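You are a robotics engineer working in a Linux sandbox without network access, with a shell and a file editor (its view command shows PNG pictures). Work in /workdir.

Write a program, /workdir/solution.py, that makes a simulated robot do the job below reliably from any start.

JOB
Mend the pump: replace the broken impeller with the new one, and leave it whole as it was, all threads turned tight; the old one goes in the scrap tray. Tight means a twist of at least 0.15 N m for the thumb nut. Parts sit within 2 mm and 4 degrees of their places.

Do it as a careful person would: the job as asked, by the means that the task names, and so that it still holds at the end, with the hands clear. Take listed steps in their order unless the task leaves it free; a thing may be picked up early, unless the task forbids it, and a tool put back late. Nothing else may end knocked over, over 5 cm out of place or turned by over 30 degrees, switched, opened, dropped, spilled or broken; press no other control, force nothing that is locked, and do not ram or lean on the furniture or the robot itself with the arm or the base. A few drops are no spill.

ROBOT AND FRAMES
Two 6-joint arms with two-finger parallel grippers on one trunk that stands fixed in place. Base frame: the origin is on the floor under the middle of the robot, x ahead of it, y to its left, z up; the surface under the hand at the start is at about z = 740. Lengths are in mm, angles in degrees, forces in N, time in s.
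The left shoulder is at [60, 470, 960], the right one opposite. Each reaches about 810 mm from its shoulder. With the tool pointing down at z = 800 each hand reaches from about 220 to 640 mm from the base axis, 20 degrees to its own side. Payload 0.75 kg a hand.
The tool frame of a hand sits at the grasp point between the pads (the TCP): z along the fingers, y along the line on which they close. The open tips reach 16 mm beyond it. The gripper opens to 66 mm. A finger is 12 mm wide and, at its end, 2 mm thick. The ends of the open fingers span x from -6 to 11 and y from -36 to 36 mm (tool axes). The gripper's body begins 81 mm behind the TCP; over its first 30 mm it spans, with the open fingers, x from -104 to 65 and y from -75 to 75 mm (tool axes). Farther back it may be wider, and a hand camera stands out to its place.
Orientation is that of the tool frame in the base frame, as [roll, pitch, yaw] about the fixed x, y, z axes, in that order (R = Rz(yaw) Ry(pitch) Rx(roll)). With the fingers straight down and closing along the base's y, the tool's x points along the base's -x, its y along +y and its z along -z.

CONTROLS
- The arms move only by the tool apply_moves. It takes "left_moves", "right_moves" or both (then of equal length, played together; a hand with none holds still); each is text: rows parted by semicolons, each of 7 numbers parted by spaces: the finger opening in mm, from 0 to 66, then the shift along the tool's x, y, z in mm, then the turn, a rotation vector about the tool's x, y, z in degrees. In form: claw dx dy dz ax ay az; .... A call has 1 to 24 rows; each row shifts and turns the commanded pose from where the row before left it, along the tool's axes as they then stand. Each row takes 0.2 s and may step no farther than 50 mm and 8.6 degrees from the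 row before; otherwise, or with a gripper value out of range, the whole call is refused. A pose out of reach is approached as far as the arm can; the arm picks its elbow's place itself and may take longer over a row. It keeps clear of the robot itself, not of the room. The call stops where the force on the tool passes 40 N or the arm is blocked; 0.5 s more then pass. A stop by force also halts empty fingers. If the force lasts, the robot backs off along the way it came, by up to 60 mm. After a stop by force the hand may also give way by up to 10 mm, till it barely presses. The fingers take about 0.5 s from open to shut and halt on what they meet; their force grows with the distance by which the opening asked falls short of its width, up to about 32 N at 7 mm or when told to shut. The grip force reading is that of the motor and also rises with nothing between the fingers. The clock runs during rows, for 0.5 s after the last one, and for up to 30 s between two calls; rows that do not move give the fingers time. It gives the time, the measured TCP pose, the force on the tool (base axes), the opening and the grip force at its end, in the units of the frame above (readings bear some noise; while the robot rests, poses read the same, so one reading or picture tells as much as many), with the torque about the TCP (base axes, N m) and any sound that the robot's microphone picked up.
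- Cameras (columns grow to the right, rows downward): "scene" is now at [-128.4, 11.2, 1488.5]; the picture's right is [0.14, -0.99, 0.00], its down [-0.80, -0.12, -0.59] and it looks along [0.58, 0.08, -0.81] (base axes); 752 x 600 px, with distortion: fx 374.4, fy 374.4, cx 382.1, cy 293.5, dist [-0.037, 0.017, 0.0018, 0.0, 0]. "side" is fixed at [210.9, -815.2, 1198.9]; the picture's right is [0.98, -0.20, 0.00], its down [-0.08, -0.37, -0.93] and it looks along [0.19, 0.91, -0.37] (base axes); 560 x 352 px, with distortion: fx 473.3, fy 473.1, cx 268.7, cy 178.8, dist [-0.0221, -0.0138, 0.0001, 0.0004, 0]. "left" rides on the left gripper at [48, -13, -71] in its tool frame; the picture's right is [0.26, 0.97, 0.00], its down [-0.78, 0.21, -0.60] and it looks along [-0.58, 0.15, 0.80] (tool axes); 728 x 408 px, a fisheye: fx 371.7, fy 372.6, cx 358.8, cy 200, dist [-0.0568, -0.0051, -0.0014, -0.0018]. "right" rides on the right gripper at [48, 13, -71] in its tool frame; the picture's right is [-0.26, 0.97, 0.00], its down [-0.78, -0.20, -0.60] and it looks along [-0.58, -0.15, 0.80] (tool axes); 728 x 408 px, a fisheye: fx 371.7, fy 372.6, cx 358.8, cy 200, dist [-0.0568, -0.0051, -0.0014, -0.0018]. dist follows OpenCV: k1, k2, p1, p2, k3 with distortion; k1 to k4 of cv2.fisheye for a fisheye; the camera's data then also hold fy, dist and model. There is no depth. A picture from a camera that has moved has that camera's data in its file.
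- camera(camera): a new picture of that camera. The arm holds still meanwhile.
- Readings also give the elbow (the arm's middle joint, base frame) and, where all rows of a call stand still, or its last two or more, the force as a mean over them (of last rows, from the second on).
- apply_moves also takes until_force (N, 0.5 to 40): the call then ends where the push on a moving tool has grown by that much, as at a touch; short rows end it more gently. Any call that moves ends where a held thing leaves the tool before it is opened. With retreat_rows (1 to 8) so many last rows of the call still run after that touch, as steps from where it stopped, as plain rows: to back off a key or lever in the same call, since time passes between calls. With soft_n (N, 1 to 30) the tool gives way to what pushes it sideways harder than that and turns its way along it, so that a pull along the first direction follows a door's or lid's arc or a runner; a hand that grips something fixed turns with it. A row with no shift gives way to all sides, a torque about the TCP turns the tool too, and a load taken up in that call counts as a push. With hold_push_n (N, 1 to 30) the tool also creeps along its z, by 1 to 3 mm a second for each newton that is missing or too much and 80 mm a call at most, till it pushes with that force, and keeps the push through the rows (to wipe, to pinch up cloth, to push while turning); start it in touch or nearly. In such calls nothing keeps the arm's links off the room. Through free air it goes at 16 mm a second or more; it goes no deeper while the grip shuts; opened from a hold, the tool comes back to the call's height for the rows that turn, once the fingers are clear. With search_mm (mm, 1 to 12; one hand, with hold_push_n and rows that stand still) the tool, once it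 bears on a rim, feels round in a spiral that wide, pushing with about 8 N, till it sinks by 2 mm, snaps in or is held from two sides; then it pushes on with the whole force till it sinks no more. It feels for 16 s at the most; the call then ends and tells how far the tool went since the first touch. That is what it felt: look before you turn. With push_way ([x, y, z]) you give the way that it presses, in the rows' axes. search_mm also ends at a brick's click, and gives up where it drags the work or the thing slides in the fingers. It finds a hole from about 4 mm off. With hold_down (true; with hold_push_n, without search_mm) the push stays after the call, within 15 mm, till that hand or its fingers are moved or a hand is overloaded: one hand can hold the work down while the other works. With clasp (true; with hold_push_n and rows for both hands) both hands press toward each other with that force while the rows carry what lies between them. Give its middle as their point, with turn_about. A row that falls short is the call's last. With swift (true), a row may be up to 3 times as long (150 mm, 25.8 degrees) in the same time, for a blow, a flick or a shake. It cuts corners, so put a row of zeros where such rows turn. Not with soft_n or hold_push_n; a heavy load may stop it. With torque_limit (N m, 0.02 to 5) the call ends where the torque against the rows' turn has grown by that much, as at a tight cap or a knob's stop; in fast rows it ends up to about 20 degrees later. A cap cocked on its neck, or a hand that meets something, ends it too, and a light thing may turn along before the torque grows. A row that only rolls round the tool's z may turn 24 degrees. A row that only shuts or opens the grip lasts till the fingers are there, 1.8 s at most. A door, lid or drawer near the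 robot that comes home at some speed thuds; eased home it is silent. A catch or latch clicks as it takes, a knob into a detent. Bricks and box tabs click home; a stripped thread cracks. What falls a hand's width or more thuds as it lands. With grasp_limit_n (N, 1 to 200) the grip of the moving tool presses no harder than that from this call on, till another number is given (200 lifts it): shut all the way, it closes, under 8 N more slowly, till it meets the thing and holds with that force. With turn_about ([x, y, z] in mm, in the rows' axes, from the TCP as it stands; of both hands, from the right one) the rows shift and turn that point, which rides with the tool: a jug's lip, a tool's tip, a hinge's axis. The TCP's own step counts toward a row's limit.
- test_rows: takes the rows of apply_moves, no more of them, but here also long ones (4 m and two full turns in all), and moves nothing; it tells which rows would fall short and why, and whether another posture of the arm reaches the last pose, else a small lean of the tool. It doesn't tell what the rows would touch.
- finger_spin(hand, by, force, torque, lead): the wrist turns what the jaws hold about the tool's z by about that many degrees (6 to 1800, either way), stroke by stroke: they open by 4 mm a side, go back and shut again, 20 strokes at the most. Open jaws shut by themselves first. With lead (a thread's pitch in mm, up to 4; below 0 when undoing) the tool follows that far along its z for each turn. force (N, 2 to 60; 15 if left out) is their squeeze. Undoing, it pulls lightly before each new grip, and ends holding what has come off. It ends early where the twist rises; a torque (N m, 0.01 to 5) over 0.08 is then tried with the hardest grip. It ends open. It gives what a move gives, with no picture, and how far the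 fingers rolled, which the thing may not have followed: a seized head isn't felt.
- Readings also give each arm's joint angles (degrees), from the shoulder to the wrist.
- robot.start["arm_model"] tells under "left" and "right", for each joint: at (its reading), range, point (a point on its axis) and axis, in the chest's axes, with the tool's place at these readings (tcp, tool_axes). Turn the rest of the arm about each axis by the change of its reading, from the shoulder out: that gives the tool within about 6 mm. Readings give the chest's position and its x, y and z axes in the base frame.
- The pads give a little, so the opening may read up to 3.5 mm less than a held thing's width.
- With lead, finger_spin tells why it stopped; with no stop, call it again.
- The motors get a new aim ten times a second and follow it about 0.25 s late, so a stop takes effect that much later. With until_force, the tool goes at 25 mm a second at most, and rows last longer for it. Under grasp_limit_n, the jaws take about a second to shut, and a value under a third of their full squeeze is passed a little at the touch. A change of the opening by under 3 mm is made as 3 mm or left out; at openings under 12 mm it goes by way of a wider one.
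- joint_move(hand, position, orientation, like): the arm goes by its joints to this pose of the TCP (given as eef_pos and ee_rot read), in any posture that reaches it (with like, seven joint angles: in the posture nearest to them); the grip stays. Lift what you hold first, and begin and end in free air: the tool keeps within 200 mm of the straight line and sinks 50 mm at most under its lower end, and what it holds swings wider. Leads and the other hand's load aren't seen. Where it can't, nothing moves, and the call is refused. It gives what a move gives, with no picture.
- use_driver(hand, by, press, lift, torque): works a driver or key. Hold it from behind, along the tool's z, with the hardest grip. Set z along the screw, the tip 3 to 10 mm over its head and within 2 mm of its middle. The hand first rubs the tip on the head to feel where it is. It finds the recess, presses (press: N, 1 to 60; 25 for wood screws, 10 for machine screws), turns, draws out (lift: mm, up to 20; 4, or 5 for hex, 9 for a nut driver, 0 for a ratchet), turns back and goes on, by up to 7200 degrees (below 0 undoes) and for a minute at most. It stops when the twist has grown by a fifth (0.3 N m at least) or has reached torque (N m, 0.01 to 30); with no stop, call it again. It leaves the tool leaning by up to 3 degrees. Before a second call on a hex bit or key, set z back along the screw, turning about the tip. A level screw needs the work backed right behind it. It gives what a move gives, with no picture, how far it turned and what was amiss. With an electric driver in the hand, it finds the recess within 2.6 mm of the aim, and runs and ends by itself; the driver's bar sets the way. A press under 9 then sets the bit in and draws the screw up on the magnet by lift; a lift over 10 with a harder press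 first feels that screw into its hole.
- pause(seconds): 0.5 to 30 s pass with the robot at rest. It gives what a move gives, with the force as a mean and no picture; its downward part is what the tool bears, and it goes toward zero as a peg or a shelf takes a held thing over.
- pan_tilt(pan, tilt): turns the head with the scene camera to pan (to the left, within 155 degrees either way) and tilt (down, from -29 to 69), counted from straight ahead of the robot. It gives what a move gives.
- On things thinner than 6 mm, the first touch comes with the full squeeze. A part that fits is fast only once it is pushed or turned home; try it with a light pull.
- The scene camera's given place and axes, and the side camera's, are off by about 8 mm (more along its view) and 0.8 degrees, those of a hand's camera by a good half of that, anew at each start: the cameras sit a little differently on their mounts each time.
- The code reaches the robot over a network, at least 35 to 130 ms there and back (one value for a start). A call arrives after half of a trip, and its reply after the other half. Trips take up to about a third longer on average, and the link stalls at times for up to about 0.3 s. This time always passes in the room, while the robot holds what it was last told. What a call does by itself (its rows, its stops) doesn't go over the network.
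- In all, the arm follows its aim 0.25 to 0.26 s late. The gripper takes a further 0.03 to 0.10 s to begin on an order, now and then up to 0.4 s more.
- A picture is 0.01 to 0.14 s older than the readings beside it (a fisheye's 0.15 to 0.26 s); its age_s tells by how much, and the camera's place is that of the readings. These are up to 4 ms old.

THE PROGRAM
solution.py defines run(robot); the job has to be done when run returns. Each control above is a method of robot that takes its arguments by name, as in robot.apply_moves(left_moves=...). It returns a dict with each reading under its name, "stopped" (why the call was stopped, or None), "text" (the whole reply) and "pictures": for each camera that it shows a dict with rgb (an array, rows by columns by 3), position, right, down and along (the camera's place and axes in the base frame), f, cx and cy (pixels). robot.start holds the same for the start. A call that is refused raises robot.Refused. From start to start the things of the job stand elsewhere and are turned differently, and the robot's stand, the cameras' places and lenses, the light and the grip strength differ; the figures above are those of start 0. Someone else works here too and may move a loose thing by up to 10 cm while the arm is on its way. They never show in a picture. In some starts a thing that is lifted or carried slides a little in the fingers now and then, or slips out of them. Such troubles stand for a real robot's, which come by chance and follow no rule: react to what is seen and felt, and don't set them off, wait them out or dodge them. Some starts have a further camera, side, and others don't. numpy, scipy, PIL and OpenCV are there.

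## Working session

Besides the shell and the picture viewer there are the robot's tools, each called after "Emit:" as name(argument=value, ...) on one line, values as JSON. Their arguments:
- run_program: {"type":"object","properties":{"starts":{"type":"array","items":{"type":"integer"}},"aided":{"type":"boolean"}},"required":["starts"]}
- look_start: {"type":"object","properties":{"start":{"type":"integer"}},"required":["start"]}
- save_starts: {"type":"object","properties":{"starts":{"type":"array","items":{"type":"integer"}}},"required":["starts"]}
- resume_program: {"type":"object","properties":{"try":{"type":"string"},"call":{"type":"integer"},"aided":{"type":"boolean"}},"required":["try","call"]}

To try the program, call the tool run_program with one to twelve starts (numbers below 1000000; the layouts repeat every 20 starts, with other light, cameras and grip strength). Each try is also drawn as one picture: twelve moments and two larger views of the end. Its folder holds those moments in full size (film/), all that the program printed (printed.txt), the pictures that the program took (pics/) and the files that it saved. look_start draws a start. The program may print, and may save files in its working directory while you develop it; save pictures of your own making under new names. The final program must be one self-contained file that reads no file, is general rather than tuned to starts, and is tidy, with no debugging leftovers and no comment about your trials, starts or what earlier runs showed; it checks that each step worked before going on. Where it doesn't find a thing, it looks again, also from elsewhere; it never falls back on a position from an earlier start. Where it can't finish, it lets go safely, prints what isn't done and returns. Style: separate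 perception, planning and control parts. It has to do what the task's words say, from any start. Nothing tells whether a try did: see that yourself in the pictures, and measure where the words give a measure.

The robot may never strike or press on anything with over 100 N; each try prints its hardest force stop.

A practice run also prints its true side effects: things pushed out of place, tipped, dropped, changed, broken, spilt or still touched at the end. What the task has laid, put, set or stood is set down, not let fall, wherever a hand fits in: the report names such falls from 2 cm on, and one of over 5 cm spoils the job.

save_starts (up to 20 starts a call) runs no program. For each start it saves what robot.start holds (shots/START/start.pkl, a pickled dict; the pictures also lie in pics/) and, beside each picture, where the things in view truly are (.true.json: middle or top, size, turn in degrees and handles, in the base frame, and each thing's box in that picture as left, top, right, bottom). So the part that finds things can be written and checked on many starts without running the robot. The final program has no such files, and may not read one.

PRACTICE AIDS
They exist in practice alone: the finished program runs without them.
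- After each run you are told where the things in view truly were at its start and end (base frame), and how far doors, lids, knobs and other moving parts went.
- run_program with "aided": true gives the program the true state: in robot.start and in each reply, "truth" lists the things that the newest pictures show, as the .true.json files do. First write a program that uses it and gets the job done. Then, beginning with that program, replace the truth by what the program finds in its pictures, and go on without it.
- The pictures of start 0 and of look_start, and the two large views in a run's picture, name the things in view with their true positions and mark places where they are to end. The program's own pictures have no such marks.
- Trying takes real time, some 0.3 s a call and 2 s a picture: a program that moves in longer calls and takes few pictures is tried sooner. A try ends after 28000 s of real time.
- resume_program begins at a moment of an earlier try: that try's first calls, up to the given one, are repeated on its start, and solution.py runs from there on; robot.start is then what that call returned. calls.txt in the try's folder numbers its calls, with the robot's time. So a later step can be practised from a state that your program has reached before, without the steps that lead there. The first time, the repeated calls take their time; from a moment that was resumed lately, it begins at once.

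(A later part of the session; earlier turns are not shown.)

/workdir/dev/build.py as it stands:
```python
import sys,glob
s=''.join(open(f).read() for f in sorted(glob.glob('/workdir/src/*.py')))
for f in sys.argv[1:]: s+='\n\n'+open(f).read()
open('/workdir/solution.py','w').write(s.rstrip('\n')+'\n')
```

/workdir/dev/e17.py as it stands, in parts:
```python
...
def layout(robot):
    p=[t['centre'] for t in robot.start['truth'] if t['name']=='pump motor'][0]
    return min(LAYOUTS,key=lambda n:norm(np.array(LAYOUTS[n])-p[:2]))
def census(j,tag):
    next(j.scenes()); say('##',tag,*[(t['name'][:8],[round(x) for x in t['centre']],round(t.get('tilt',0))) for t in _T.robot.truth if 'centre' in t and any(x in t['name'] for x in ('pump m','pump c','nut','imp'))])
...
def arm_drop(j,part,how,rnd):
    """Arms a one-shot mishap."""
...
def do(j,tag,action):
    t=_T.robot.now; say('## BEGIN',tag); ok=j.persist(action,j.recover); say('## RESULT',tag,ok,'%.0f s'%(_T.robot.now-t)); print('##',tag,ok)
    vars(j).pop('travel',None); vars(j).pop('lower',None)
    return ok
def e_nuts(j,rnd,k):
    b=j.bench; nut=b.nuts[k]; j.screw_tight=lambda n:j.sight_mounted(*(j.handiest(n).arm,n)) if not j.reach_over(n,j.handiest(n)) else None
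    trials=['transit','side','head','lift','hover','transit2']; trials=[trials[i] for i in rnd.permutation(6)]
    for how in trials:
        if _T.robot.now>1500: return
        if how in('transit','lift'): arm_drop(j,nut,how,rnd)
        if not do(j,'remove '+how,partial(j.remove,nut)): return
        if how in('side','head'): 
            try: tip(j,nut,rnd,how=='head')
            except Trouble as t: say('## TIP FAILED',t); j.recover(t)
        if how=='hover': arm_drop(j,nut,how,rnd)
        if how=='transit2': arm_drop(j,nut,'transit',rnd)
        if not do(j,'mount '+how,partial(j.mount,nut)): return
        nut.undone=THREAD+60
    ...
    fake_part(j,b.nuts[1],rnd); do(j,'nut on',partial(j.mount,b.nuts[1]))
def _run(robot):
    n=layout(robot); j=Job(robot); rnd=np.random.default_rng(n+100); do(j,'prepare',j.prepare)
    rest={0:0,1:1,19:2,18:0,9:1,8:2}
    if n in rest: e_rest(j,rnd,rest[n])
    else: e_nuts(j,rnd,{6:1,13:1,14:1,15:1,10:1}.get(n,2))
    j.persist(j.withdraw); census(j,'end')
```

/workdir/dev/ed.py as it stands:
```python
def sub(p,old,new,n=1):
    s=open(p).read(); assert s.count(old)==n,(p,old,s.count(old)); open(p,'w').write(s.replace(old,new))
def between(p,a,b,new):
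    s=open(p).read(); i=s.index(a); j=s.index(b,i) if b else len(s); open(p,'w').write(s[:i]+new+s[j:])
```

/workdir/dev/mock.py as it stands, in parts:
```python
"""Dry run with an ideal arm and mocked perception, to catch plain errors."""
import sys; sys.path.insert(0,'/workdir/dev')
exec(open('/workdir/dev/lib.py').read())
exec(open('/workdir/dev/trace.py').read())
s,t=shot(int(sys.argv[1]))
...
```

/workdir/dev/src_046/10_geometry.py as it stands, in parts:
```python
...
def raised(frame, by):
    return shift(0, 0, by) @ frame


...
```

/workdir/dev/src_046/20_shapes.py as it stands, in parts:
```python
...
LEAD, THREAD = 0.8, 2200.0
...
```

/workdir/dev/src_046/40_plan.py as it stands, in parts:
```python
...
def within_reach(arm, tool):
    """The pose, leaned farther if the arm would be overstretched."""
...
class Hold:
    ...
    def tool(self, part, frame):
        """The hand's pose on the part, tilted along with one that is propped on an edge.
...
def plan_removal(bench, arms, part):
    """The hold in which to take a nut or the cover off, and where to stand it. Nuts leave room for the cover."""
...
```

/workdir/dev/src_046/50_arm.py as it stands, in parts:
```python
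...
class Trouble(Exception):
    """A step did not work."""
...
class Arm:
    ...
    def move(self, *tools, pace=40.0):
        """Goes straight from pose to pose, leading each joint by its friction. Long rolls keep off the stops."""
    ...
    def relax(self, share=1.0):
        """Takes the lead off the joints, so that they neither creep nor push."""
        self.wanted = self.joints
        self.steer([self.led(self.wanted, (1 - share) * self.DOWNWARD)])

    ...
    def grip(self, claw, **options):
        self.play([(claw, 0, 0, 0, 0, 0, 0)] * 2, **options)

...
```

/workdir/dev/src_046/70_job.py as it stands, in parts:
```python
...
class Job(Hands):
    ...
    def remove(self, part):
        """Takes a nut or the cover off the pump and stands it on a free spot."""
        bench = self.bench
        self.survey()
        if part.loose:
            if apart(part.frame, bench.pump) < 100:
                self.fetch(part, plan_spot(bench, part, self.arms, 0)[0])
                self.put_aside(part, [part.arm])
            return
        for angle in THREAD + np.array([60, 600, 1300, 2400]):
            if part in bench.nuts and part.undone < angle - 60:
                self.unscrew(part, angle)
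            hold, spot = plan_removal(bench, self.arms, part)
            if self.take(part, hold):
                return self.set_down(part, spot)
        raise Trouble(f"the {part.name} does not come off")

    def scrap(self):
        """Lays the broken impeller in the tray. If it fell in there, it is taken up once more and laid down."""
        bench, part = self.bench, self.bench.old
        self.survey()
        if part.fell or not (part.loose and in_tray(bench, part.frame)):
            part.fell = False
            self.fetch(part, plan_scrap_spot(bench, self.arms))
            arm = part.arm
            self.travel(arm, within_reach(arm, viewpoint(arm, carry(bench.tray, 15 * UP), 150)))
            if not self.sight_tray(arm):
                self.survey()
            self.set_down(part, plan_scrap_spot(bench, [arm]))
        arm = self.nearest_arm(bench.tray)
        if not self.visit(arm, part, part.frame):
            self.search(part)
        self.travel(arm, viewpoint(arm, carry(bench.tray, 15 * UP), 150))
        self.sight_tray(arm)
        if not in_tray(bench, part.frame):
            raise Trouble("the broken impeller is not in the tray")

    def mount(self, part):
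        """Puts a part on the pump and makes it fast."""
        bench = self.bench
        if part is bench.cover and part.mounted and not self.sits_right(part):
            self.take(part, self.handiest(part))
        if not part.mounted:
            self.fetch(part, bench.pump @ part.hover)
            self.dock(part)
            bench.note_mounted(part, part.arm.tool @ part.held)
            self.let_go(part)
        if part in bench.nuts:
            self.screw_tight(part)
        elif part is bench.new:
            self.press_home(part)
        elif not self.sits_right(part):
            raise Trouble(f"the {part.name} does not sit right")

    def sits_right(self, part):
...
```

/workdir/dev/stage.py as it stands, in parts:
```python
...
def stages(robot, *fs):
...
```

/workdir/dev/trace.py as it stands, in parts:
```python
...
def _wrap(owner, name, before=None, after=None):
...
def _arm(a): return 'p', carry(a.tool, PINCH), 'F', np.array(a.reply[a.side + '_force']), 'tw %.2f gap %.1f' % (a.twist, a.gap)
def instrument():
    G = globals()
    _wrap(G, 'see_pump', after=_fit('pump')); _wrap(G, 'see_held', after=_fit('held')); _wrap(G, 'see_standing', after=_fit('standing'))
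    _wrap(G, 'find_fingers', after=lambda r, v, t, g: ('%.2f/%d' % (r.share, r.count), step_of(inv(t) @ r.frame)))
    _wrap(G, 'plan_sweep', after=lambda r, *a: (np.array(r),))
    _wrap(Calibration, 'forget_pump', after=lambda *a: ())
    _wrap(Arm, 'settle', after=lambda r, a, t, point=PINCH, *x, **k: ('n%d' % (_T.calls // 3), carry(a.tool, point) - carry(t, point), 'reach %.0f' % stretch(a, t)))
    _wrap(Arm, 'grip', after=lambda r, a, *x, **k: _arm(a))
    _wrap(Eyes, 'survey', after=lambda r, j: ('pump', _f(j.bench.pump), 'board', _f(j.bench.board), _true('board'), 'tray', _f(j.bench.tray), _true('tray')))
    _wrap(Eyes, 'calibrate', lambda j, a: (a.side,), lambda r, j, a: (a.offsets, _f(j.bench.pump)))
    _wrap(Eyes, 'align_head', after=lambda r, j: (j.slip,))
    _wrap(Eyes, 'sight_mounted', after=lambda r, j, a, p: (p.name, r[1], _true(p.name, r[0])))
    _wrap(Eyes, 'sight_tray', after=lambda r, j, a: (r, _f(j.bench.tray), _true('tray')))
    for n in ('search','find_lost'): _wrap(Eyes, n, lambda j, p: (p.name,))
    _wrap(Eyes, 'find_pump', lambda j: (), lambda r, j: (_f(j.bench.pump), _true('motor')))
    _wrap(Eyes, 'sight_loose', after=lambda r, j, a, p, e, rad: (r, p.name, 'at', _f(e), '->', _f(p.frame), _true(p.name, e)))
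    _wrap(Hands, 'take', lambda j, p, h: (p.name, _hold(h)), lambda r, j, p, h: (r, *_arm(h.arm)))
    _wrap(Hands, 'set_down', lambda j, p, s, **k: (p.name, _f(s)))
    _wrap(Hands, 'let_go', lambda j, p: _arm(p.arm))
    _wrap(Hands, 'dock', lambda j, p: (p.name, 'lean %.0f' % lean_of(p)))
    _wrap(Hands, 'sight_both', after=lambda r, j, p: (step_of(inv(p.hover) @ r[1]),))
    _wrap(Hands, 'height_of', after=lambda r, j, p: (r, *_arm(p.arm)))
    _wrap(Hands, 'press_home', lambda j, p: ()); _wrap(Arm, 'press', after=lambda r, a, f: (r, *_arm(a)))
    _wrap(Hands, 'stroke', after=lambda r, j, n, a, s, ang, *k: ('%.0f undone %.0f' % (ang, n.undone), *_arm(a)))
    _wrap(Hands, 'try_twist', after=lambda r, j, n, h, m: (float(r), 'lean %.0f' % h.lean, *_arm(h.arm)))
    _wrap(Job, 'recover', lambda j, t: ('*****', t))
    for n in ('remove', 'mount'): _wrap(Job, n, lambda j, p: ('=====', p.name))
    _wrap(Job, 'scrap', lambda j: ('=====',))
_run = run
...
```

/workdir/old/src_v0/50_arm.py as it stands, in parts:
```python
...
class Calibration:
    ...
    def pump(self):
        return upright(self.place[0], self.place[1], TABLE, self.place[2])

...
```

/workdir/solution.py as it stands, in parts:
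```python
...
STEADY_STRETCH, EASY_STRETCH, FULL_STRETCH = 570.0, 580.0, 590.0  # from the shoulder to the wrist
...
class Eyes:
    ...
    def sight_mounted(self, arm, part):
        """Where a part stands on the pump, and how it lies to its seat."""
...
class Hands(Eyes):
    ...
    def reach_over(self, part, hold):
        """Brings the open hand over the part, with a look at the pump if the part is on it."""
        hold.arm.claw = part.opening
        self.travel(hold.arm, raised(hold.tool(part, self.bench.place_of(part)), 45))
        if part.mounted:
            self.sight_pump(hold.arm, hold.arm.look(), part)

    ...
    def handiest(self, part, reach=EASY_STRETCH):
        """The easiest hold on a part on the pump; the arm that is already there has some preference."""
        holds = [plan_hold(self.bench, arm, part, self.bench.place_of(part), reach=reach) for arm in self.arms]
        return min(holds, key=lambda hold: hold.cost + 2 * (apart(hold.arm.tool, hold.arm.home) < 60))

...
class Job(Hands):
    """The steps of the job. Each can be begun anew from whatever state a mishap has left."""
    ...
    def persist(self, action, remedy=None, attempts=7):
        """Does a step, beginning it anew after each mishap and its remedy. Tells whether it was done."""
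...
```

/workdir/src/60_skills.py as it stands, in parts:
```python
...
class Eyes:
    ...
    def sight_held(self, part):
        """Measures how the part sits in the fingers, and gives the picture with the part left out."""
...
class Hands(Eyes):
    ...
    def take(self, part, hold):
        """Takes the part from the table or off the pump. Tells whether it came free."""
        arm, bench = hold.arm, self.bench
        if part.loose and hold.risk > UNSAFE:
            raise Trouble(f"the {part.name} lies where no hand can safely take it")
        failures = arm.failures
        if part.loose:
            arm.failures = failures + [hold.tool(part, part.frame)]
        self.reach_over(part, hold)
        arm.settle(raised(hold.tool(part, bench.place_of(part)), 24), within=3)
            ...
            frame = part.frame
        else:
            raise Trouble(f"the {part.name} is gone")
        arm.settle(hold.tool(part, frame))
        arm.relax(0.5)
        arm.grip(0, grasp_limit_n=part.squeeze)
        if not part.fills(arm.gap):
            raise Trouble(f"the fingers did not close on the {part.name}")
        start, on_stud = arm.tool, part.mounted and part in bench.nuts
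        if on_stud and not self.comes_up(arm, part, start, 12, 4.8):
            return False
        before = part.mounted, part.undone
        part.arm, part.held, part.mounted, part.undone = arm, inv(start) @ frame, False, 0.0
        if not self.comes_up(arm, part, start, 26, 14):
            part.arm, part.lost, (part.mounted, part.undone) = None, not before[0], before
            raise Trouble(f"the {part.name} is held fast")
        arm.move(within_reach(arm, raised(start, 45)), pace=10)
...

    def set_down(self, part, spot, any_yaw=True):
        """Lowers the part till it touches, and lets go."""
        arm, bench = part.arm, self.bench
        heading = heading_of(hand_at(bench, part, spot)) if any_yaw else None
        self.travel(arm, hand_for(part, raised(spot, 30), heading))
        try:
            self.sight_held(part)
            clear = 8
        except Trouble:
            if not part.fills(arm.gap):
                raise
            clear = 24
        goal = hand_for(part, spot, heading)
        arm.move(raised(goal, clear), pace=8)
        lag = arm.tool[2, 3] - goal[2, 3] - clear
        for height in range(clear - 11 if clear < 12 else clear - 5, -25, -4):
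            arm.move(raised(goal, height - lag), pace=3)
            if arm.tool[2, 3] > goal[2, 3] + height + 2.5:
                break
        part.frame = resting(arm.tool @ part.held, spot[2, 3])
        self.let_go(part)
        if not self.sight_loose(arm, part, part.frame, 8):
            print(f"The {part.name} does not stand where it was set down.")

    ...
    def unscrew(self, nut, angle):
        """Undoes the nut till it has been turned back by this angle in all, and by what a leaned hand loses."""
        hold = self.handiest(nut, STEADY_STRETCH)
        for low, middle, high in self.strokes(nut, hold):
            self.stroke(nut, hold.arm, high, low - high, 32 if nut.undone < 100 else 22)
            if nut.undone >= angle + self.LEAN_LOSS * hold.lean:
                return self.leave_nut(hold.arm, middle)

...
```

```bash
cd /workdir; cat > /tmp/e2.py <<'E'
import sys; sys.path.insert(0,'/workdir/dev')
from ed import *
p='/workdir/src/60_skills.py'
between(p,'''        start, on_stud = arm.tool''','''    def set_down(''','''        self.lift_out(part, arm, frame)
        self.sight_held(part)
        arm.failures = failures

    def lift_out(self, part, arm, frame):
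        """Lifts the gripped part by stages. If the hand does not follow, it goes back down and lets go."""
        start, mounted = arm.tool, part.mounted
        part.arm, part.held, part.mounted = arm, inv(start) @ frame, False
        for lift, least, pace in [(12, 4.8, 2)] * (mounted and part in self.bench.nuts) + [(26, 14, 3)]:
            arm.move(raised(start, lift), pace=pace)
            if arm.tool[2, 3] < start[2, 3] + least:
                part.arm, part.mounted = None, mounted
                arm.move(start, pace=4)
                arm.relax()
                arm.grip(part.opening)
                raise Trouble(f"the {part.name} is still held fast")
        arm.move(within_reach(arm, raised(start, 45)), pace=10)

''')
sub(p,'''"""Takes the part from the table or off the pump. Tells whether it came free."""''','''"""Takes the part from the table or off the pump."""''')
p='/workdir/src/70_job.py'
between(p,'''        for angle in THREAD + np.array''','''    def scrap(''','''        if part in bench.nuts:
            self.unscrew(part, max(THREAD + 60, part.undone + 400))
        hold, spot = plan_removal(bench, self.arms, part)
        self.take(part, hold)
        self.set_down(part, spot)

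''')
sub('/workdir/dev/trace.py',"lambda r, j, p, h: (r, *_arm(h.arm)))\n    _wrap(Hands, 'set_down'","lambda r, j, p, h: (True, *_arm(h.arm)))\n    _wrap(Hands, 'set_down'")
E
python3 /tmp/e2.py; grep -n "undone\|\.rise" src/*.py | cut -c1-170; sed -n 20,42p src/70_job.py; cat dev/mock.py | head -60
```

```text
src/37_sight.py:74:    fits = [refine(view, shape, raised(seat, part.rise + by), doubt) for by in (0, -1.5, 1.5, 3)]
src/40_plan.py:32:        self.undone = 0.0
src/40_plan.py:58:        return np.clip(self.undone, 0, THREAD) * LEAD / 360
src/40_plan.py:107:        part.mounted, part.undone = True, THREAD * (part in self.nuts)
src/60_skills.py:374:            low, high = plan_sweep(bench, nut, arm, raised(tool, -nut.rise))
src/60_skills.py:375:            middle, rise = arm.joints[5], nut.rise
src/60_skills.py:378:                drift = carry(arm.tool, PINCH) - carry(tool, PINCH) - UP * (nut.rise - rise)
src/60_skills.py:388:        arm.roll(angle, 0, rate, LEAD * (0 < nut.undone < THREAD), grasp_limit_n=squeeze)
src/60_skills.py:390:            nut.undone -= arm.joints[5] - before
src/60_skills.py:400:            self.stroke(nut, hold.arm, high, low - high, 32 if nut.undone < 100 else 22)
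src/60_skills.py:401:            if nut.undone >= angle + self.LEAN_LOSS * hold.lean:
src/60_skills.py:411:            to_go = nut.undone + self.LEAN_LOSS * hold.lean
src/60_skills.py:421:        nut.undone = 0.0
src/60_skills.py:424:            nut.undone = max(0, height) * 360 / LEAD
src/60_skills.py:435:        nut.undone -= 24
src/70_job.py:36:            self.unscrew(part, max(THREAD + 60, part.undone + 400))
    def prepare(self):
        self.survey()
        for arm in self.arms:
            self.calibrate(arm)
        self.align_head()

    def remove(self, part):
        """Takes a nut or the cover off the pump and stands it on a free spot."""
        bench = self.bench
        self.survey()
        if part.loose:
            if apart(part.frame, bench.pump) < 100:
                self.fetch(part, plan_spot(bench, part, self.arms, 0)[0])
                self.put_aside(part, [part.arm])
            return
        if part in bench.nuts:
            self.unscrew(part, max(THREAD + 60, part.undone + 400))
        hold, spot = plan_removal(bench, self.arms, part)
        self.take(part, hold)
        self.set_down(part, spot)

    def scrap(self):
        """Lays the broken impeller in the tray. If it fell in there, it is taken up once more and laid down."""
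"""Dry run with an ideal arm and mocked perception, to catch plain errors."""
import sys; sys.path.insert(0,'/workdir/dev')
exec(open('/workdir/dev/lib.py').read())
exec(open('/workdir/dev/trace.py').read())
s,t=shot(int(sys.argv[1]))
if len(sys.argv)>2: exec(open(sys.argv[2]).read()); s['truth']=[q for v in t.values() for q in v]
class Fake:
    class Refused(Exception): pass
    def __init__(f):
        f.start=s; f.r={k:v for k,v in s.items() if k!='pictures'}; f.r.update(stopped=None,text='',time=0)
        f.T={a:pose(Rotation.from_euler('xyz',s[a+'_ee_rot'],degrees=True).as_matrix(),s[a+'_eef_pos']) for a in('left','right')}
        f.M={a:inv(f.T[a])@View(s['pictures'][a]).camera for a in f.T}
    def rep(f,dt):
        for a,T in f.T.items(): f.r[a+'_eef_pos']=T[:3,3].copy(); f.r[a+'_ee_rot']=Rotation.from_matrix(T[:3,:3]).as_euler('xyz',degrees=True)
        f.r['time']+=dt; return dict(f.r)
    def apply_moves(f,**k):
        a='left' if 'left_moves' in k else 'right'; rows=np.array([[float(x) for x in r.split()] for r in k[a+'_moves'].split(';')])
        for r in rows:
            assert norm(r[1:4])<=50 and (norm(r[4:])<=8.6 or abs(r[6])<=24)
            if not ('until_force' in k or _T.stuck): f.T[a]=f.T[a]@step(r[1:])
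        _T.stuck=max(0,_T.stuck-1) if 'until_force' not in k else 2
        f.r[a+'_finger_gap']=rows[-1][0] or _T.width; f.r[a+'_torque']=f.T[a][:3,2]*(0.6 if rows[-1][0]==0 else .1)
        sh=np.array([60,470 if a=='left' else -470,960.]); j=backward(f.T[a],sh); d=norm(carry(f.T[a],(0,0,-HAND))-sh)
        if d>596 or j[4]<12 or abs(j[5])>172: say('LIMIT',d,j)
        return f.rep(.5+.2*len(rows))
    def joint_move(f,hand,position,orientation,like): f.T[hand]=pose(Rotation.from_euler('xyz',orientation,degrees=True).as_matrix(),position); return f.rep(.9)
    def pause(f,seconds): return f.rep(seconds)
    def pan_tilt(f,**k): return f.rep(1)
    def camera(f,camera):
        p=dict(s['pictures'][camera])
        if camera!='scene': C=f.T[camera]@f.M[camera]; p.update(position=C[:3,3],right=C[:3,0],down=C[:3,1],along=C[:3,2])
        return {'pictures':{camera:p}}
_T.stuck=0; _T.width=23; Arm.FRICTION=Arm.FRICTION*0; Arm.TRIM=Arm.TRIM*0
ok=lambda F:Fit(F,.9,100,np.eye(6)*.1)
has_colour=lambda v,p,f:True; see_pump=lambda v,sh,e:ok(e); see_standing=lambda v,p,e,r:ok(e); see_held=lambda v,p,t:ok(t@p.held); find_fingers=lambda v,t,g:ok(t)
see_seated=lambda v,p,sh,e:ok(raised(e,p.rise)); locate=lambda v,sh,e,d,*a:ok(e); Eyes.sight_tray=lambda j,a:True
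_take=Hands.take
def take(j,p,h):
    _T.width=p.width; r=_take(j,p,h); return r
Hands.take=take
_st=Hands.strokes
def st(j,n,h): _T.width=23; return _st(j,n,h)
Hands.strokes=st
Hands.height_of=lambda j,p: max(p.rest,(inv(j.bench.pump)@p.arm.tool@p.held)[2,3])
if 'scrap tray' not in t: Scene.tray=lambda s:upright(540,-260,TABLE,-90)
run(Fake(),'/tmp/mock%s.txt'%sys.argv[1],False); print(_T.robot.now,len(_T.robot.log),sum(e[0]=='camera' for e in _T.robot.log))
```

```bash
cd /workdir; python3 - <<'E'
s=open('dev/e17.py').read()
s=s[:s.index('def e_nuts')]+'''def _run(robot):
    n=layout(robot); j=Job(robot); rnd=np.random.default_rng(n+100); do(j,'prepare',j.prepare); b=j.bench
    nut=max(b.nuts,key=lambda n:j.handiest(n,STEADY_STRETCH).lean)
    short={10:0,0:-400,2:-200,4:-300}.get(n)
    if short is not None:
        def unscrew(p,angle):
            del j.unscrew; j.unscrew(p,angle+short-j.LEAN_LOSS*j.handiest(p,STEADY_STRETCH).lean)
        j.unscrew=unscrew
    j.screw_tight=lambda n:j.sight_mounted(*(j.handiest(n).arm,n)) if not j.reach_over(n,j.handiest(n)) else None
    if do(j,'remove',partial(j.remove,nut)):
        arm_drop(j,nut,'hover',rnd)
        if do(j,'mount',partial(j.mount,nut)):
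            arm_drop(j,nut,'lift',rnd); do(j,'remove again',partial(j.remove,nut))
    j.persist(j.withdraw); census(j,'end')
'''
open('dev/e20.py','w').write(s)
E
python3 dev/build.py; python3 dev/mock.py 10 2>&1 | tail -4; python3 dev/build.py dev/trace.py dev/e20.py && python3 -m py_compile solution.py
```

```text
Done: screw thumb nut 2 tight.
The thumb nut holds a twist of 0.47 N m.
Done: screw thumb nut 3 tight.
1041.6999999999953 920 90
```

Emit:
run_program(starts=[110,230,31,111,200,202,204,225], aided=true)

```text
start 110: the program ran to its end; ended at 1117 s after 947 calls; force stops 0; side effects: none; picture: runs/047_start110/film.png
truly, at the start (base frame, mm): pump motor middle [453.0, 27.0, 784.0], turned -101.0 degrees; pump cover middle [464.0, 23.0, 835.0], turned -101.0 degrees; new impeller middle [459.0, 282.0, 757.0], turned -171.0 degrees; thumb nut middle [504.0, 17.0, 831.0], turned -101.0 degrees; thumb nut middle [440.0, 78.0, 831.0], turned -101.0 degrees; thumb nut middle [422.0, -15.0, 831.0], turned -101.0 degrees; scrap tray top [379.0, -179.0, 744.0], turned 121.0 degrees; scrap tray middle [379.0, -179.0, 755.0], turned -59.0 degrees; brown parts board middle [450.0, 240.0, 749.0], turned -90.0 degrees; black plug middle [360.0, -418.0, 770.0], turned -90.0 degrees; green plug middle [398.0, -418.0, 770.0], turned -90.0 degrees; brown plug middle [436.0, -418.0, 770.0], turned -90.0 degrees; blue plug middle [474.0, -418.0, 770.0], turned -90.0 degrees; pump leaflet middle [737.0, -91.0, 873.0], turned -91.0 degrees
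truly, at the end (base frame, mm): pump motor middle [454.0, 29.0, 784.0], turned -100.0 degrees; pump cover middle [465.0, 25.0, 835.0], turned -100.0 degrees; new impeller middle [459.0, 282.0, 757.0], turned -171.0 degrees; thumb nut middle [318.0, 73.0, 758.0], turned 41.0 degrees; thumb nut middle [440.0, 79.0, 831.0], turned -100.0 degrees; thumb nut middle [424.0, -13.0, 831.0], turned -100.0 degrees; scrap tray top [379.0, -179.0, 744.0], turned 121.0 degrees; black plug middle [360.0, -418.0, 770.0], turned -90.0 degrees; green plug middle [398.0, -418.0, 770.0], turned -90.0 degrees; brown plug middle [436.0, -418.0, 770.0], turned -90.0 degrees; blue plug middle [474.0, -418.0, 770.0], turned -90.0 degrees; folded work shorts middle [462.0, 537.0, 764.0], turned -89.0 degrees; folded work shorts middle [452.0, 532.0, 748.0], turned -91.0 degrees; brown parts board middle [450.0, 240.0, 749.0], turned -90.0 degrees; scrap tray middle [379.0, -179.0, 755.0], turned -59.0 degrees
## prepare True
Mishap: the thumb nut is still held fast.
## remove True
Mishap: the held thing left the tool.
## mount True
Mishap: the held thing left the tool.
## remove again True

start 230: the program ran to its end; ended at 1246 s after 1062 calls; force stops 0; side effects: none; picture: runs/047_start230/film.png
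truly, at the start (base frame, mm): pump motor middle [453.0, 27.0, 784.0], turned -101.0 degrees; pump cover middle [464.0, 23.0, 835.0], turned -101.0 degrees; new impeller middle [459.0, 282.0, 757.0], turned -171.0 degrees; thumb nut middle [504.0, 17.0, 831.0], turned -101.0 degrees; thumb nut middle [440.0, 78.0, 831.0], turned -101.0 degrees; thumb nut middle [422.0, -15.0, 831.0], turned -101.0 degrees; scrap tray top [379.0, -179.0, 744.0], turned 121.0 degrees; scrap tray middle [379.0, -179.0, 755.0], turned -59.0 degrees; green plug middle [398.0, -418.0, 770.0], turned -90.0 degrees; black plug middle [360.0, -418.0, 770.0], turned -90.0 degrees; brown plug middle [436.0, -418.0, 770.0], turned -90.0 degrees; blue plug middle [474.0, -418.0, 770.0], turned -90.0 degrees; brown parts board middle [450.0, 240.0, 749.0], turned -90.0 degrees; pump leaflet middle [737.0, -91.0, 873.0], turned -91.0 degrees
truly, at the end (base frame, mm): pump motor middle [454.0, 29.0, 784.0], turned -100.0 degrees; pump cover middle [466.0, 25.0, 835.0], turned -100.0 degrees; new impeller middle [459.0, 282.0, 757.0], turned -171.0 degrees; thumb nut middle [342.0, -65.0, 758.0], turned -75.0 degrees; thumb nut middle [440.0, 80.0, 831.0], turned -100.0 degrees; thumb nut middle [425.0, -13.0, 831.0], turned -100.0 degrees; scrap tray top [379.0, -179.0, 744.0], turned 121.0 degrees; black plug middle [360.0, -418.0, 770.0], turned -90.0 degrees; green plug middle [398.0, -418.0, 770.0], turned -90.0 degrees; brown plug middle [436.0, -418.0, 770.0], turned -90.0 degrees; blue plug middle [474.0, -418.0, 770.0], turned -90.0 degrees; folded work shorts middle [462.0, 537.0, 764.0], turned -89.0 degrees; folded work shorts middle [452.0, 532.0, 748.0], turned -91.0 degrees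; brown parts board middle [450.0, 240.0, 749.0], turned -90.0 degrees; scrap tray middle [379.0, -179.0, 755.0], turned -59.0 degrees
## prepare True
Mishap: the thumb nut is still held fast.
## remove True
Mishap: the held thing left the tool.
## mount True
Mishap: the held thing left the tool.
## remove again True

start 31: the program ran to its end; ended at 1330 s after 1039 calls; force stops 0; side effects: none; picture: runs/047_start31/film.png
truly, at the start (base frame, mm): pump motor middle [550.0, -130.0, 784.0], turned -41.0 degrees; pump cover middle [560.0, -122.0, 835.0], turned -41.0 degrees; new impeller middle [494.0, 127.0, 757.0], turned 122.0 degrees; thumb nut middle [584.0, -91.0, 831.0], turned -41.0 degrees; thumb nut middle [500.0, -116.0, 831.0], turned -41.0 degrees; thumb nut middle [572.0, -177.0, 831.0], turned -41.0 degrees; scrap tray top [543.0, -339.0, 744.0], turned 66.0 degrees; scrap tray middle [543.0, -339.0, 755.0], turned -114.0 degrees; brown parts board middle [450.0, 90.0, 749.0], turned -90.0 degrees; green plug middle [398.0, -568.0, 770.0], turned -90.0 degrees; black plug middle [360.0, -568.0, 770.0], turned -90.0 degrees; brown plug middle [436.0, -568.0, 770.0], turned -90.0 degrees; blue plug middle [474.0, -568.0, 770.0], turned -90.0 degrees; pump leaflet middle [769.0, -244.0, 873.0], turned -90.0 degrees
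truly, at the end (base frame, mm): pump motor middle [551.0, -128.0, 784.0], turned -40.0 degrees; pump cover middle [560.0, -120.0, 835.0], turned -40.0 degrees; new impeller middle [494.0, 127.0, 757.0], turned 122.0 degrees; thumb nut middle [400.0, -114.0, 758.0], turned -55.0 degrees; thumb nut middle [500.0, -115.0, 831.0], turned -40.0 degrees; thumb nut middle [573.0, -175.0, 831.0], turned -40.0 degrees; scrap tray top [543.0, -339.0, 744.0], turned 66.0 degrees; black plug middle [360.0, -568.0, 770.0], turned -90.0 degrees; green plug middle [398.0, -568.0, 770.0], turned -90.0 degrees; folded work shorts middle [462.0, 387.0, 764.0], turned -89.0 degrees; brown plug middle [436.0, -568.0, 770.0], turned -90.0 degrees; folded work shorts middle [453.0, 382.0, 748.0], turned -91.0 degrees; blue plug middle [474.0, -568.0, 770.0], turned -90.0 degrees; scrap tray middle [543.0, -339.0, 755.0], turned -114.0 degrees
## prepare True
## remove True
Mishap: the held thing left the tool.
## mount True
Mishap: the held thing left the tool.
## remove again True

start 111: the program ran to its end; ended at 1192 s after 895 calls; force stops 0; side effects: none; picture: runs/047_start111/film.png
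truly, at the start (base frame, mm): pump motor middle [550.0, -130.0, 784.0], turned -41.0 degrees; pump cover middle [560.0, -122.0, 835.0], turned -41.0 degrees; new impeller middle [494.0, 127.0, 757.0], turned 122.0 degrees; thumb nut middle [584.0, -91.0, 831.0], turned -41.0 degrees; thumb nut middle [500.0, -116.0, 831.0], turned -41.0 degrees; thumb nut middle [572.0, -177.0, 831.0], turned -41.0 degrees; broken impeller middle [549.0, -130.0, 822.0], turned -41.0 degrees; scrap tray top [543.0, -339.0, 744.0], turned 66.0 degrees; brown parts board middle [450.0, 90.0, 749.0], turned -90.0 degrees; scrap tray middle [543.0, -339.0, 755.0], turned -114.0 degrees; brown plug middle [436.0, -568.0, 770.0], turned -90.0 degrees; green plug middle [398.0, -568.0, 770.0], turned -90.0 degrees; blue plug middle [474.0, -568.0, 770.0], turned -90.0 degrees; black plug middle [360.0, -568.0, 770.0], turned -90.0 degrees; pump leaflet middle [769.0, -244.0, 873.0], turned -90.0 degrees; folded work shorts middle [462.0, 387.0, 764.0], turned -89.0 degrees
truly, at the end (base frame, mm): pump motor middle [550.0, -128.0, 784.0], turned -40.0 degrees; pump cover middle [560.0, -121.0, 835.0], turned -40.0 degrees; new impeller middle [494.0, 127.0, 757.0], turned 122.0 degrees; thumb nut middle [458.0, -22.0, 755.0], turned -160.0 degrees; thumb nut middle [500.0, -115.0, 831.0], turned -40.0 degrees; thumb nut middle [572.0, -176.0, 831.0], turned -40.0 degrees; broken impeller middle [549.0, -129.0, 822.0], turned -40.0 degrees; scrap tray top [543.0, -339.0, 744.0], turned 66.0 degrees; black plug middle [360.0, -568.0, 770.0], turned -90.0 degrees; folded work shorts middle [462.0, 387.0, 764.0], turned -89.0 degrees; green plug middle [398.0, -568.0, 770.0], turned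 -90.0 degrees; brown plug middle [436.0, -568.0, 770.0], turned -90.0 degrees; folded work shorts middle [453.0, 382.0, 748.0], turned -91.0 degrees; blue plug middle [474.0, -568.0, 770.0], turned -90.0 degrees; scrap tray middle [543.0, -339.0, 755.0], turned -114.0 degrees
## prepare True
## remove True
Mishap: the held thing left the tool.
## mount True
Mishap: the held thing left the tool.
## remove again True

start 200: the program ran to its end; ended at 748 s after 569 calls; force stops 0; side effects: none; picture: runs/047_start200/film.png
truly, at the start (base frame, mm): pump motor middle [335.0, 4.0, 784.0], turned -74.0 degrees; pump cover middle [347.0, 5.0, 835.0], turned -74.0 degrees; new impeller middle [309.0, 265.0, 757.0], turned 24.0 degrees; thumb nut middle [385.0, 18.0, 831.0], turned -74.0 degrees; thumb nut middle [301.0, 43.0, 831.0], turned -74.0 degrees; thumb nut middle [327.0, -47.0, 831.0], turned -74.0 degrees; broken impeller middle [334.0, 5.0, 822.0], turned -74.0 degrees; scrap tray top [509.0, -222.0, 744.0], turned 78.0 degrees; brown parts board middle [379.0, 227.0, 749.0], turned -91.0 degrees; black plug middle [310.0, -418.0, 770.0], turned -90.0 degrees; green plug middle [348.0, -418.0, 770.0], turned -90.0 degrees; scrap tray middle [509.0, -222.0, 755.0], turned -102.0 degrees; brown plug middle [386.0, -418.0, 770.0], turned -90.0 degrees
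truly, at the end (base frame, mm): pump motor middle [337.0, 9.0, 784.0], turned -71.0 degrees; pump cover middle [349.0, 11.0, 835.0], turned -71.0 degrees; new impeller middle [309.0, 265.0, 757.0], turned 24.0 degrees; thumb nut middle [364.0, 156.0, 764.0], turned -54.0 degrees; thumb nut middle [301.0, 47.0, 831.0], turned -71.0 degrees; thumb nut middle [332.0, -42.0, 831.0], turned -71.0 degrees; scrap tray top [509.0, -222.0, 744.0], turned 78.0 degrees; green plug middle [348.0, -418.0, 770.0], turned -90.0 degrees; black plug middle [310.0, -418.0, 770.0], turned -90.0 degrees; brown plug middle [386.0, -418.0, 770.0], turned -90.0 degrees; blue plug middle [424.0, -418.0, 770.0], turned -90.0 degrees; folded work shorts middle [412.0, 537.0, 764.0], turned -89.0 degrees; folded work shorts middle [403.0, 532.0, 748.0], turned -91.0 degrees; brown parts board middle [379.0, 227.0, 749.0], turned -91.0 degrees; scrap tray middle [509.0, -222.0, 755.0], turned -102.0 degrees
## prepare True
Mishap: the thumb nut is still held fast.
## remove True
Mishap: the held thing left the tool.
## mount True
Mishap: the held thing left the tool.
## remove again True

start 202: the program ran to its end; ended at 1193 s after 1009 calls; force stops 0; side effects: none; picture: runs/047_start202/film.png
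truly, at the start (base frame, mm): pump motor middle [468.0, -80.0, 784.0], turned -75.0 degrees; pump cover middle [480.0, -79.0, 835.0], turned -75.0 degrees; new impeller middle [500.0, 193.0, 757.0], turned 165.0 degrees; thumb nut middle [518.0, -66.0, 831.0], turned -75.0 degrees; thumb nut middle [434.0, -40.0, 831.0], turned -75.0 degrees; thumb nut middle [459.0, -131.0, 831.0], turned -75.0 degrees; scrap tray top [648.0, -232.0, 744.0], turned 108.0 degrees; brown parts board middle [560.0, 137.0, 749.0], turned -89.0 degrees
truly, at the end (base frame, mm): pump motor middle [470.0, -79.0, 784.0], turned -74.0 degrees; pump cover middle [482.0, -78.0, 835.0], turned -74.0 degrees; new impeller middle [500.0, 193.0, 757.0], turned 165.0 degrees; thumb nut middle [565.0, -295.0, 758.0], turned 75.0 degrees; thumb nut middle [435.0, -40.0, 831.0], turned -74.0 degrees; thumb nut middle [462.0, -130.0, 831.0], turned -74.0 degrees; scrap tray top [648.0, -232.0, 744.0], turned 108.0 degrees; black plug middle [460.0, -518.0, 770.0], turned -90.0 degrees; green plug middle [498.0, -518.0, 770.0], turned -90.0 degrees; brown plug middle [536.0, -518.0, 770.0], turned -90.0 degrees; blue plug middle [574.0, -518.0, 770.0], turned -90.0 degrees; folded work shorts middle [562.0, 437.0, 764.0], turned -89.0 degrees; folded work shorts middle [553.0, 432.0, 748.0], turned -91.0 degrees
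## prepare True
Mishap: the thumb nut is still held fast.
## remove True
Mishap: the held thing left the tool.
## mount True
Mishap: the held thing left the tool.
## remove again True

start 204: the program ran to its end; ended at 1047 s after 882 calls; force stops 0; side effects: none; picture: runs/047_start204/film.png
truly, at the start (base frame, mm): pump motor middle [424.0, -44.0, 784.0], turned -77.0 degrees; pump cover middle [436.0, -43.0, 835.0], turned -77.0 degrees; new impeller middle [517.0, 238.0, 757.0], turned -123.0 degrees; thumb nut middle [474.0, -31.0, 831.0], turned -77.0 degrees; thumb nut middle [391.0, -3.0, 831.0], turned -77.0 degrees; thumb nut middle [413.0, -95.0, 831.0], turned -77.0 degrees; scrap tray top [608.0, -259.0, 744.0], turned 60.0 degrees; brown parts board middle [552.0, 175.0, 749.0], turned -90.0 degrees; scrap tray middle [608.0, -259.0, 755.0], turned -120.0 degrees; black plug middle [410.0, -468.0, 770.0], turned -90.0 degrees; green plug middle [448.0, -468.0, 770.0], turned -90.0 degrees; brown plug middle [486.0, -468.0, 770.0], turned -90.0 degrees
truly, at the end (base frame, mm): pump motor middle [425.0, -46.0, 784.0], turned -78.0 degrees; pump cover middle [437.0, -45.0, 835.0], turned -78.0 degrees; new impeller middle [517.0, 238.0, 757.0], turned -123.0 degrees; thumb nut middle [533.0, -148.0, 758.0], turned 20.0 degrees; thumb nut middle [393.0, -4.0, 831.0], turned -78.0 degrees; thumb nut middle [413.0, -96.0, 831.0], turned -78.0 degrees; scrap tray top [608.0, -259.0, 744.0], turned 60.0 degrees; black plug middle [410.0, -468.0, 770.0], turned -90.0 degrees; green plug middle [448.0, -468.0, 770.0], turned -90.0 degrees; brown plug middle [486.0, -468.0, 770.0], turned -90.0 degrees; blue plug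 middle [524.0, -468.0, 770.0], turned -90.0 degrees; folded work shorts middle [512.0, 487.0, 764.0], turned -89.0 degrees; folded work shorts middle [503.0, 482.0, 748.0], turned -91.0 degrees; scrap tray middle [608.0, -259.0, 755.0], turned -120.0 degrees; brown parts board middle [552.0, 175.0, 749.0], turned -90.0 degrees
## prepare True
Mishap: the thumb nut is still held fast.
## remove True
Mishap: the held thing left the tool.
## mount True
Mishap: the held thing left the tool.
## remove again True

start 225: the program ran to its end; ended at 956 s after 818 calls; force stops 0; side effects: none; picture: runs/047_start225/film.png
truly, at the start (base frame, mm): pump motor middle [489.0, -101.0, 784.0], turned -126.0 degrees; pump cover middle [497.0, -109.0, 835.0], turned -126.0 degrees; new impeller middle [352.0, 146.0, 757.0], turned 3.0 degrees; thumb nut middle [531.0, -131.0, 831.0], turned -126.0 degrees; thumb nut middle [499.0, -49.0, 831.0], turned -126.0 degrees; thumb nut middle [443.0, -126.0, 831.0], turned -126.0 degrees; scrap tray top [506.0, -320.0, 744.0], turned 115.0 degrees; brown parts board middle [370.0, 133.0, 749.0], turned -92.0 degrees; scrap tray middle [506.0, -320.0, 755.0], turned -65.0 degrees; blue plug middle [424.0, -518.0, 770.0], turned -90.0 degrees; brown plug middle [386.0, -518.0, 770.0], turned -90.0 degrees; green plug middle [348.0, -518.0, 770.0], turned -90.0 degrees; black plug middle [310.0, -518.0, 770.0], turned -90.0 degrees; pump leaflet middle [709.0, -194.0, 873.0], turned -90.0 degrees; blue work shorts middle [714.0, 186.0, 774.0], its own corners (two of the hem, then the upper outer ends) [[668.0, 196.0, 741.0], [677.0, 67.0, 741.0], [781.0, 68.0, 745.0], [807.0, 216.0, 742.0]], the middle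 of its top edge [734.0, 111.0, 741.0], 18% lying open
truly, at the end (base frame, mm): pump motor middle [485.0, -99.0, 784.0], turned -123.0 degrees; pump cover middle [494.0, -107.0, 835.0], turned -123.0 degrees; new impeller middle [352.0, 146.0, 757.0], turned 3.0 degrees; thumb nut middle [529.0, -127.0, 831.0], turned -123.0 degrees; thumb nut middle [365.0, -180.0, 758.0], turned -14.0 degrees; thumb nut middle [441.0, -126.0, 831.0], turned -123.0 degrees; scrap tray top [506.0, -320.0, 744.0], turned 115.0 degrees; green plug middle [348.0, -518.0, 770.0], turned -90.0 degrees; black plug middle [310.0, -518.0, 770.0], turned -90.0 degrees; brown plug middle [386.0, -518.0, 770.0], turned -90.0 degrees; blue plug middle [424.0, -518.0, 770.0], turned -90.0 degrees; folded work shorts middle [412.0, 437.0, 764.0], turned -89.0 degrees; folded work shorts middle [402.0, 432.0, 748.0], turned -91.0 degrees; scrap tray middle [506.0, -320.0, 755.0], turned -65.0 degrees; brown parts board middle [370.0, 133.0, 749.0], turned -92.0 degrees
## prepare True
## remove True
Mishap: the held thing left the tool.
Mishap: the right arm stopped: stopped in row 3 (right hand): the held thing left the tool; the commanded pose is now the measured one.
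## mount True
Mishap: the held thing left the tool.
## remove again True
```

```bash
cd /workdir; python3 dev/lifts.py | grep 047 | head -12; cp -r src dev/src_047; python3 dev/build.py; cp solution.py dev/final_047.py; python3 -m py_compile solution.py; awk 'length>120' solution.py | wc -l; grep -n -i -E "truth|open\(|pickle|debug|start [0-9]|trial|run [0-9]|TODO|imwrite|save" solution.py; sed -n 1,30p solution.py; python3 -m pyflakes solution.py 2>&1 | head
```

```text
047_start200 l0 1902.0 4.6 [0.8 0.1 0. ] [  1.  -13.6   5.6   4.1] ['recover', '*****']
047_start110 l16 2302.0 4.4 [ 1.2 -0.2 -0.1] [  0.3 -11.4   5.2   1.3] ['recover', '*****']
047_start230 l16 2299.0 3.2 [2.1 0.  0.2] [-0.7 -9.9  7.9 -1.9] ['recover', '*****']
047_start204 l9 2004.0 4.2 [2.6 0.  0.1] [  0.5 -12.    7.8   4.5] ['recover', '*****']
047_start202 l15 2102.0 4.3 [2.8 0.3 0.3] [  2.7 -11.5   9.5   2.7] ['recover', '*****']
047_start202 l15 2815.0 4.5 [ 5.7 19.9 38.9] [ 3.1 -5.2 -4.6 -3.9] ['take>', 'True']
047_start225 l11 2763.0 4.8 [ 6.1 22.3 40.6] [-0.4 -4.4 -3.5 -3.9] ['take>', 'True']
047_start110 l16 2838.0 4.7 [ 6.4 21.3 40.3] [ 1.4 -5.  -4.2 -4.6] ['take>', 'True']
047_start202 l15 2781.0 4.3 [ 6.4 20.8 39.9] [ 1.2 -5.5 -5.  -5.3] ['take>', 'True']
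047_start204 l9 2762.0 4.5 [ 6.8 20.6 38.8] [-0.1 -2.6 -5.1 -3.2] ['take>', 'True']
047_start204 l10 2762.0 4.2 [ 7.2 20.6 39.7] [-0.4 -4.9 -4.6 -4.1] ['take>', 'True']
0
561:    tiles, trials = np.rint(grid / (20 * pitch)), []
571:            trials.append((scores.max(), shift(*offsets[scores.argmax()] - middle) @ frame))
572:    trials.sort(key=lambda trial: -trial[0])
574:    fits = [refine(view, shape, frame, doubt, reaches=(4, 3, 2, 2)) for _, frame in trials[:keep]]
"""Mend the pump: take off the thumb nuts and the cover, swap the impeller, and put it all together again.

Perception fits edge models of the parts to the pictures, and calibrates the arms on the pump as it goes.
Planning keeps track of what lies where, and picks arms, grips and free spots.
Control moves the arms, and checks each step by sight or by feel.

Lengths are in mm and angles in degrees. Poses are 4 x 4 matrices. A part's frame is at the middle of its foot.
"""
from copy import copy
from functools import partial
from itertools import combinations

import cv2
import numpy as np
from numpy.linalg import inv, norm
from scipy.spatial.transform import Rotation

# ======================================================================================================
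# Geometry
# ======================================================================================================

UP = np.array([0.0, 0.0, 1.0])
UPPER_ARM, FOREARM, HAND = 305.9, 300.0, 199.75


def pose(axes=None, origin=(0, 0, 0)):
    result = np.eye(4)
    if axes is not None:
        result[:3, :3] = axes
    result[:3, 3] = origin
python3.13: No module named pyflakes
```

```bash
cd /workdir; python3 - <<'E'
import ast,re
s=open('solution.py').read(); t=ast.parse(s)
names=[n.name for n in ast.walk(t) if isinstance(n,(ast.FunctionDef,ast.ClassDef))]
names+=[x.id for n in t.body if isinstance(n,ast.Assign) for tg in n.targets for x in ast.walk(tg) if isinstance(x,ast.Name)]
print([n for n in set(names) if len(re.findall(r'\b'+n+r'\b',s))<2])
E
ls runs | sed 's/.*_start//' | sort -n | uniq | tr '\n' ' '
```

```text
[]
0 1 2 3 4 5 6 7 8 9 10 11 12 13 14 15 18 19 21 22 23 25 26 30 31 35 36 37 38 39 40 41 43 46 47 48 49 52 53 57 58 59 60 61 63 66 67 68 69 72 73 77 78 79 80 81 82 84 87 88 89 92 93 94 98 99 103 105 106 110 111 115 116 117 121 134 142 167 200 202 204 205 210 211 215 222 224 225 230 231 251 271 291 
```

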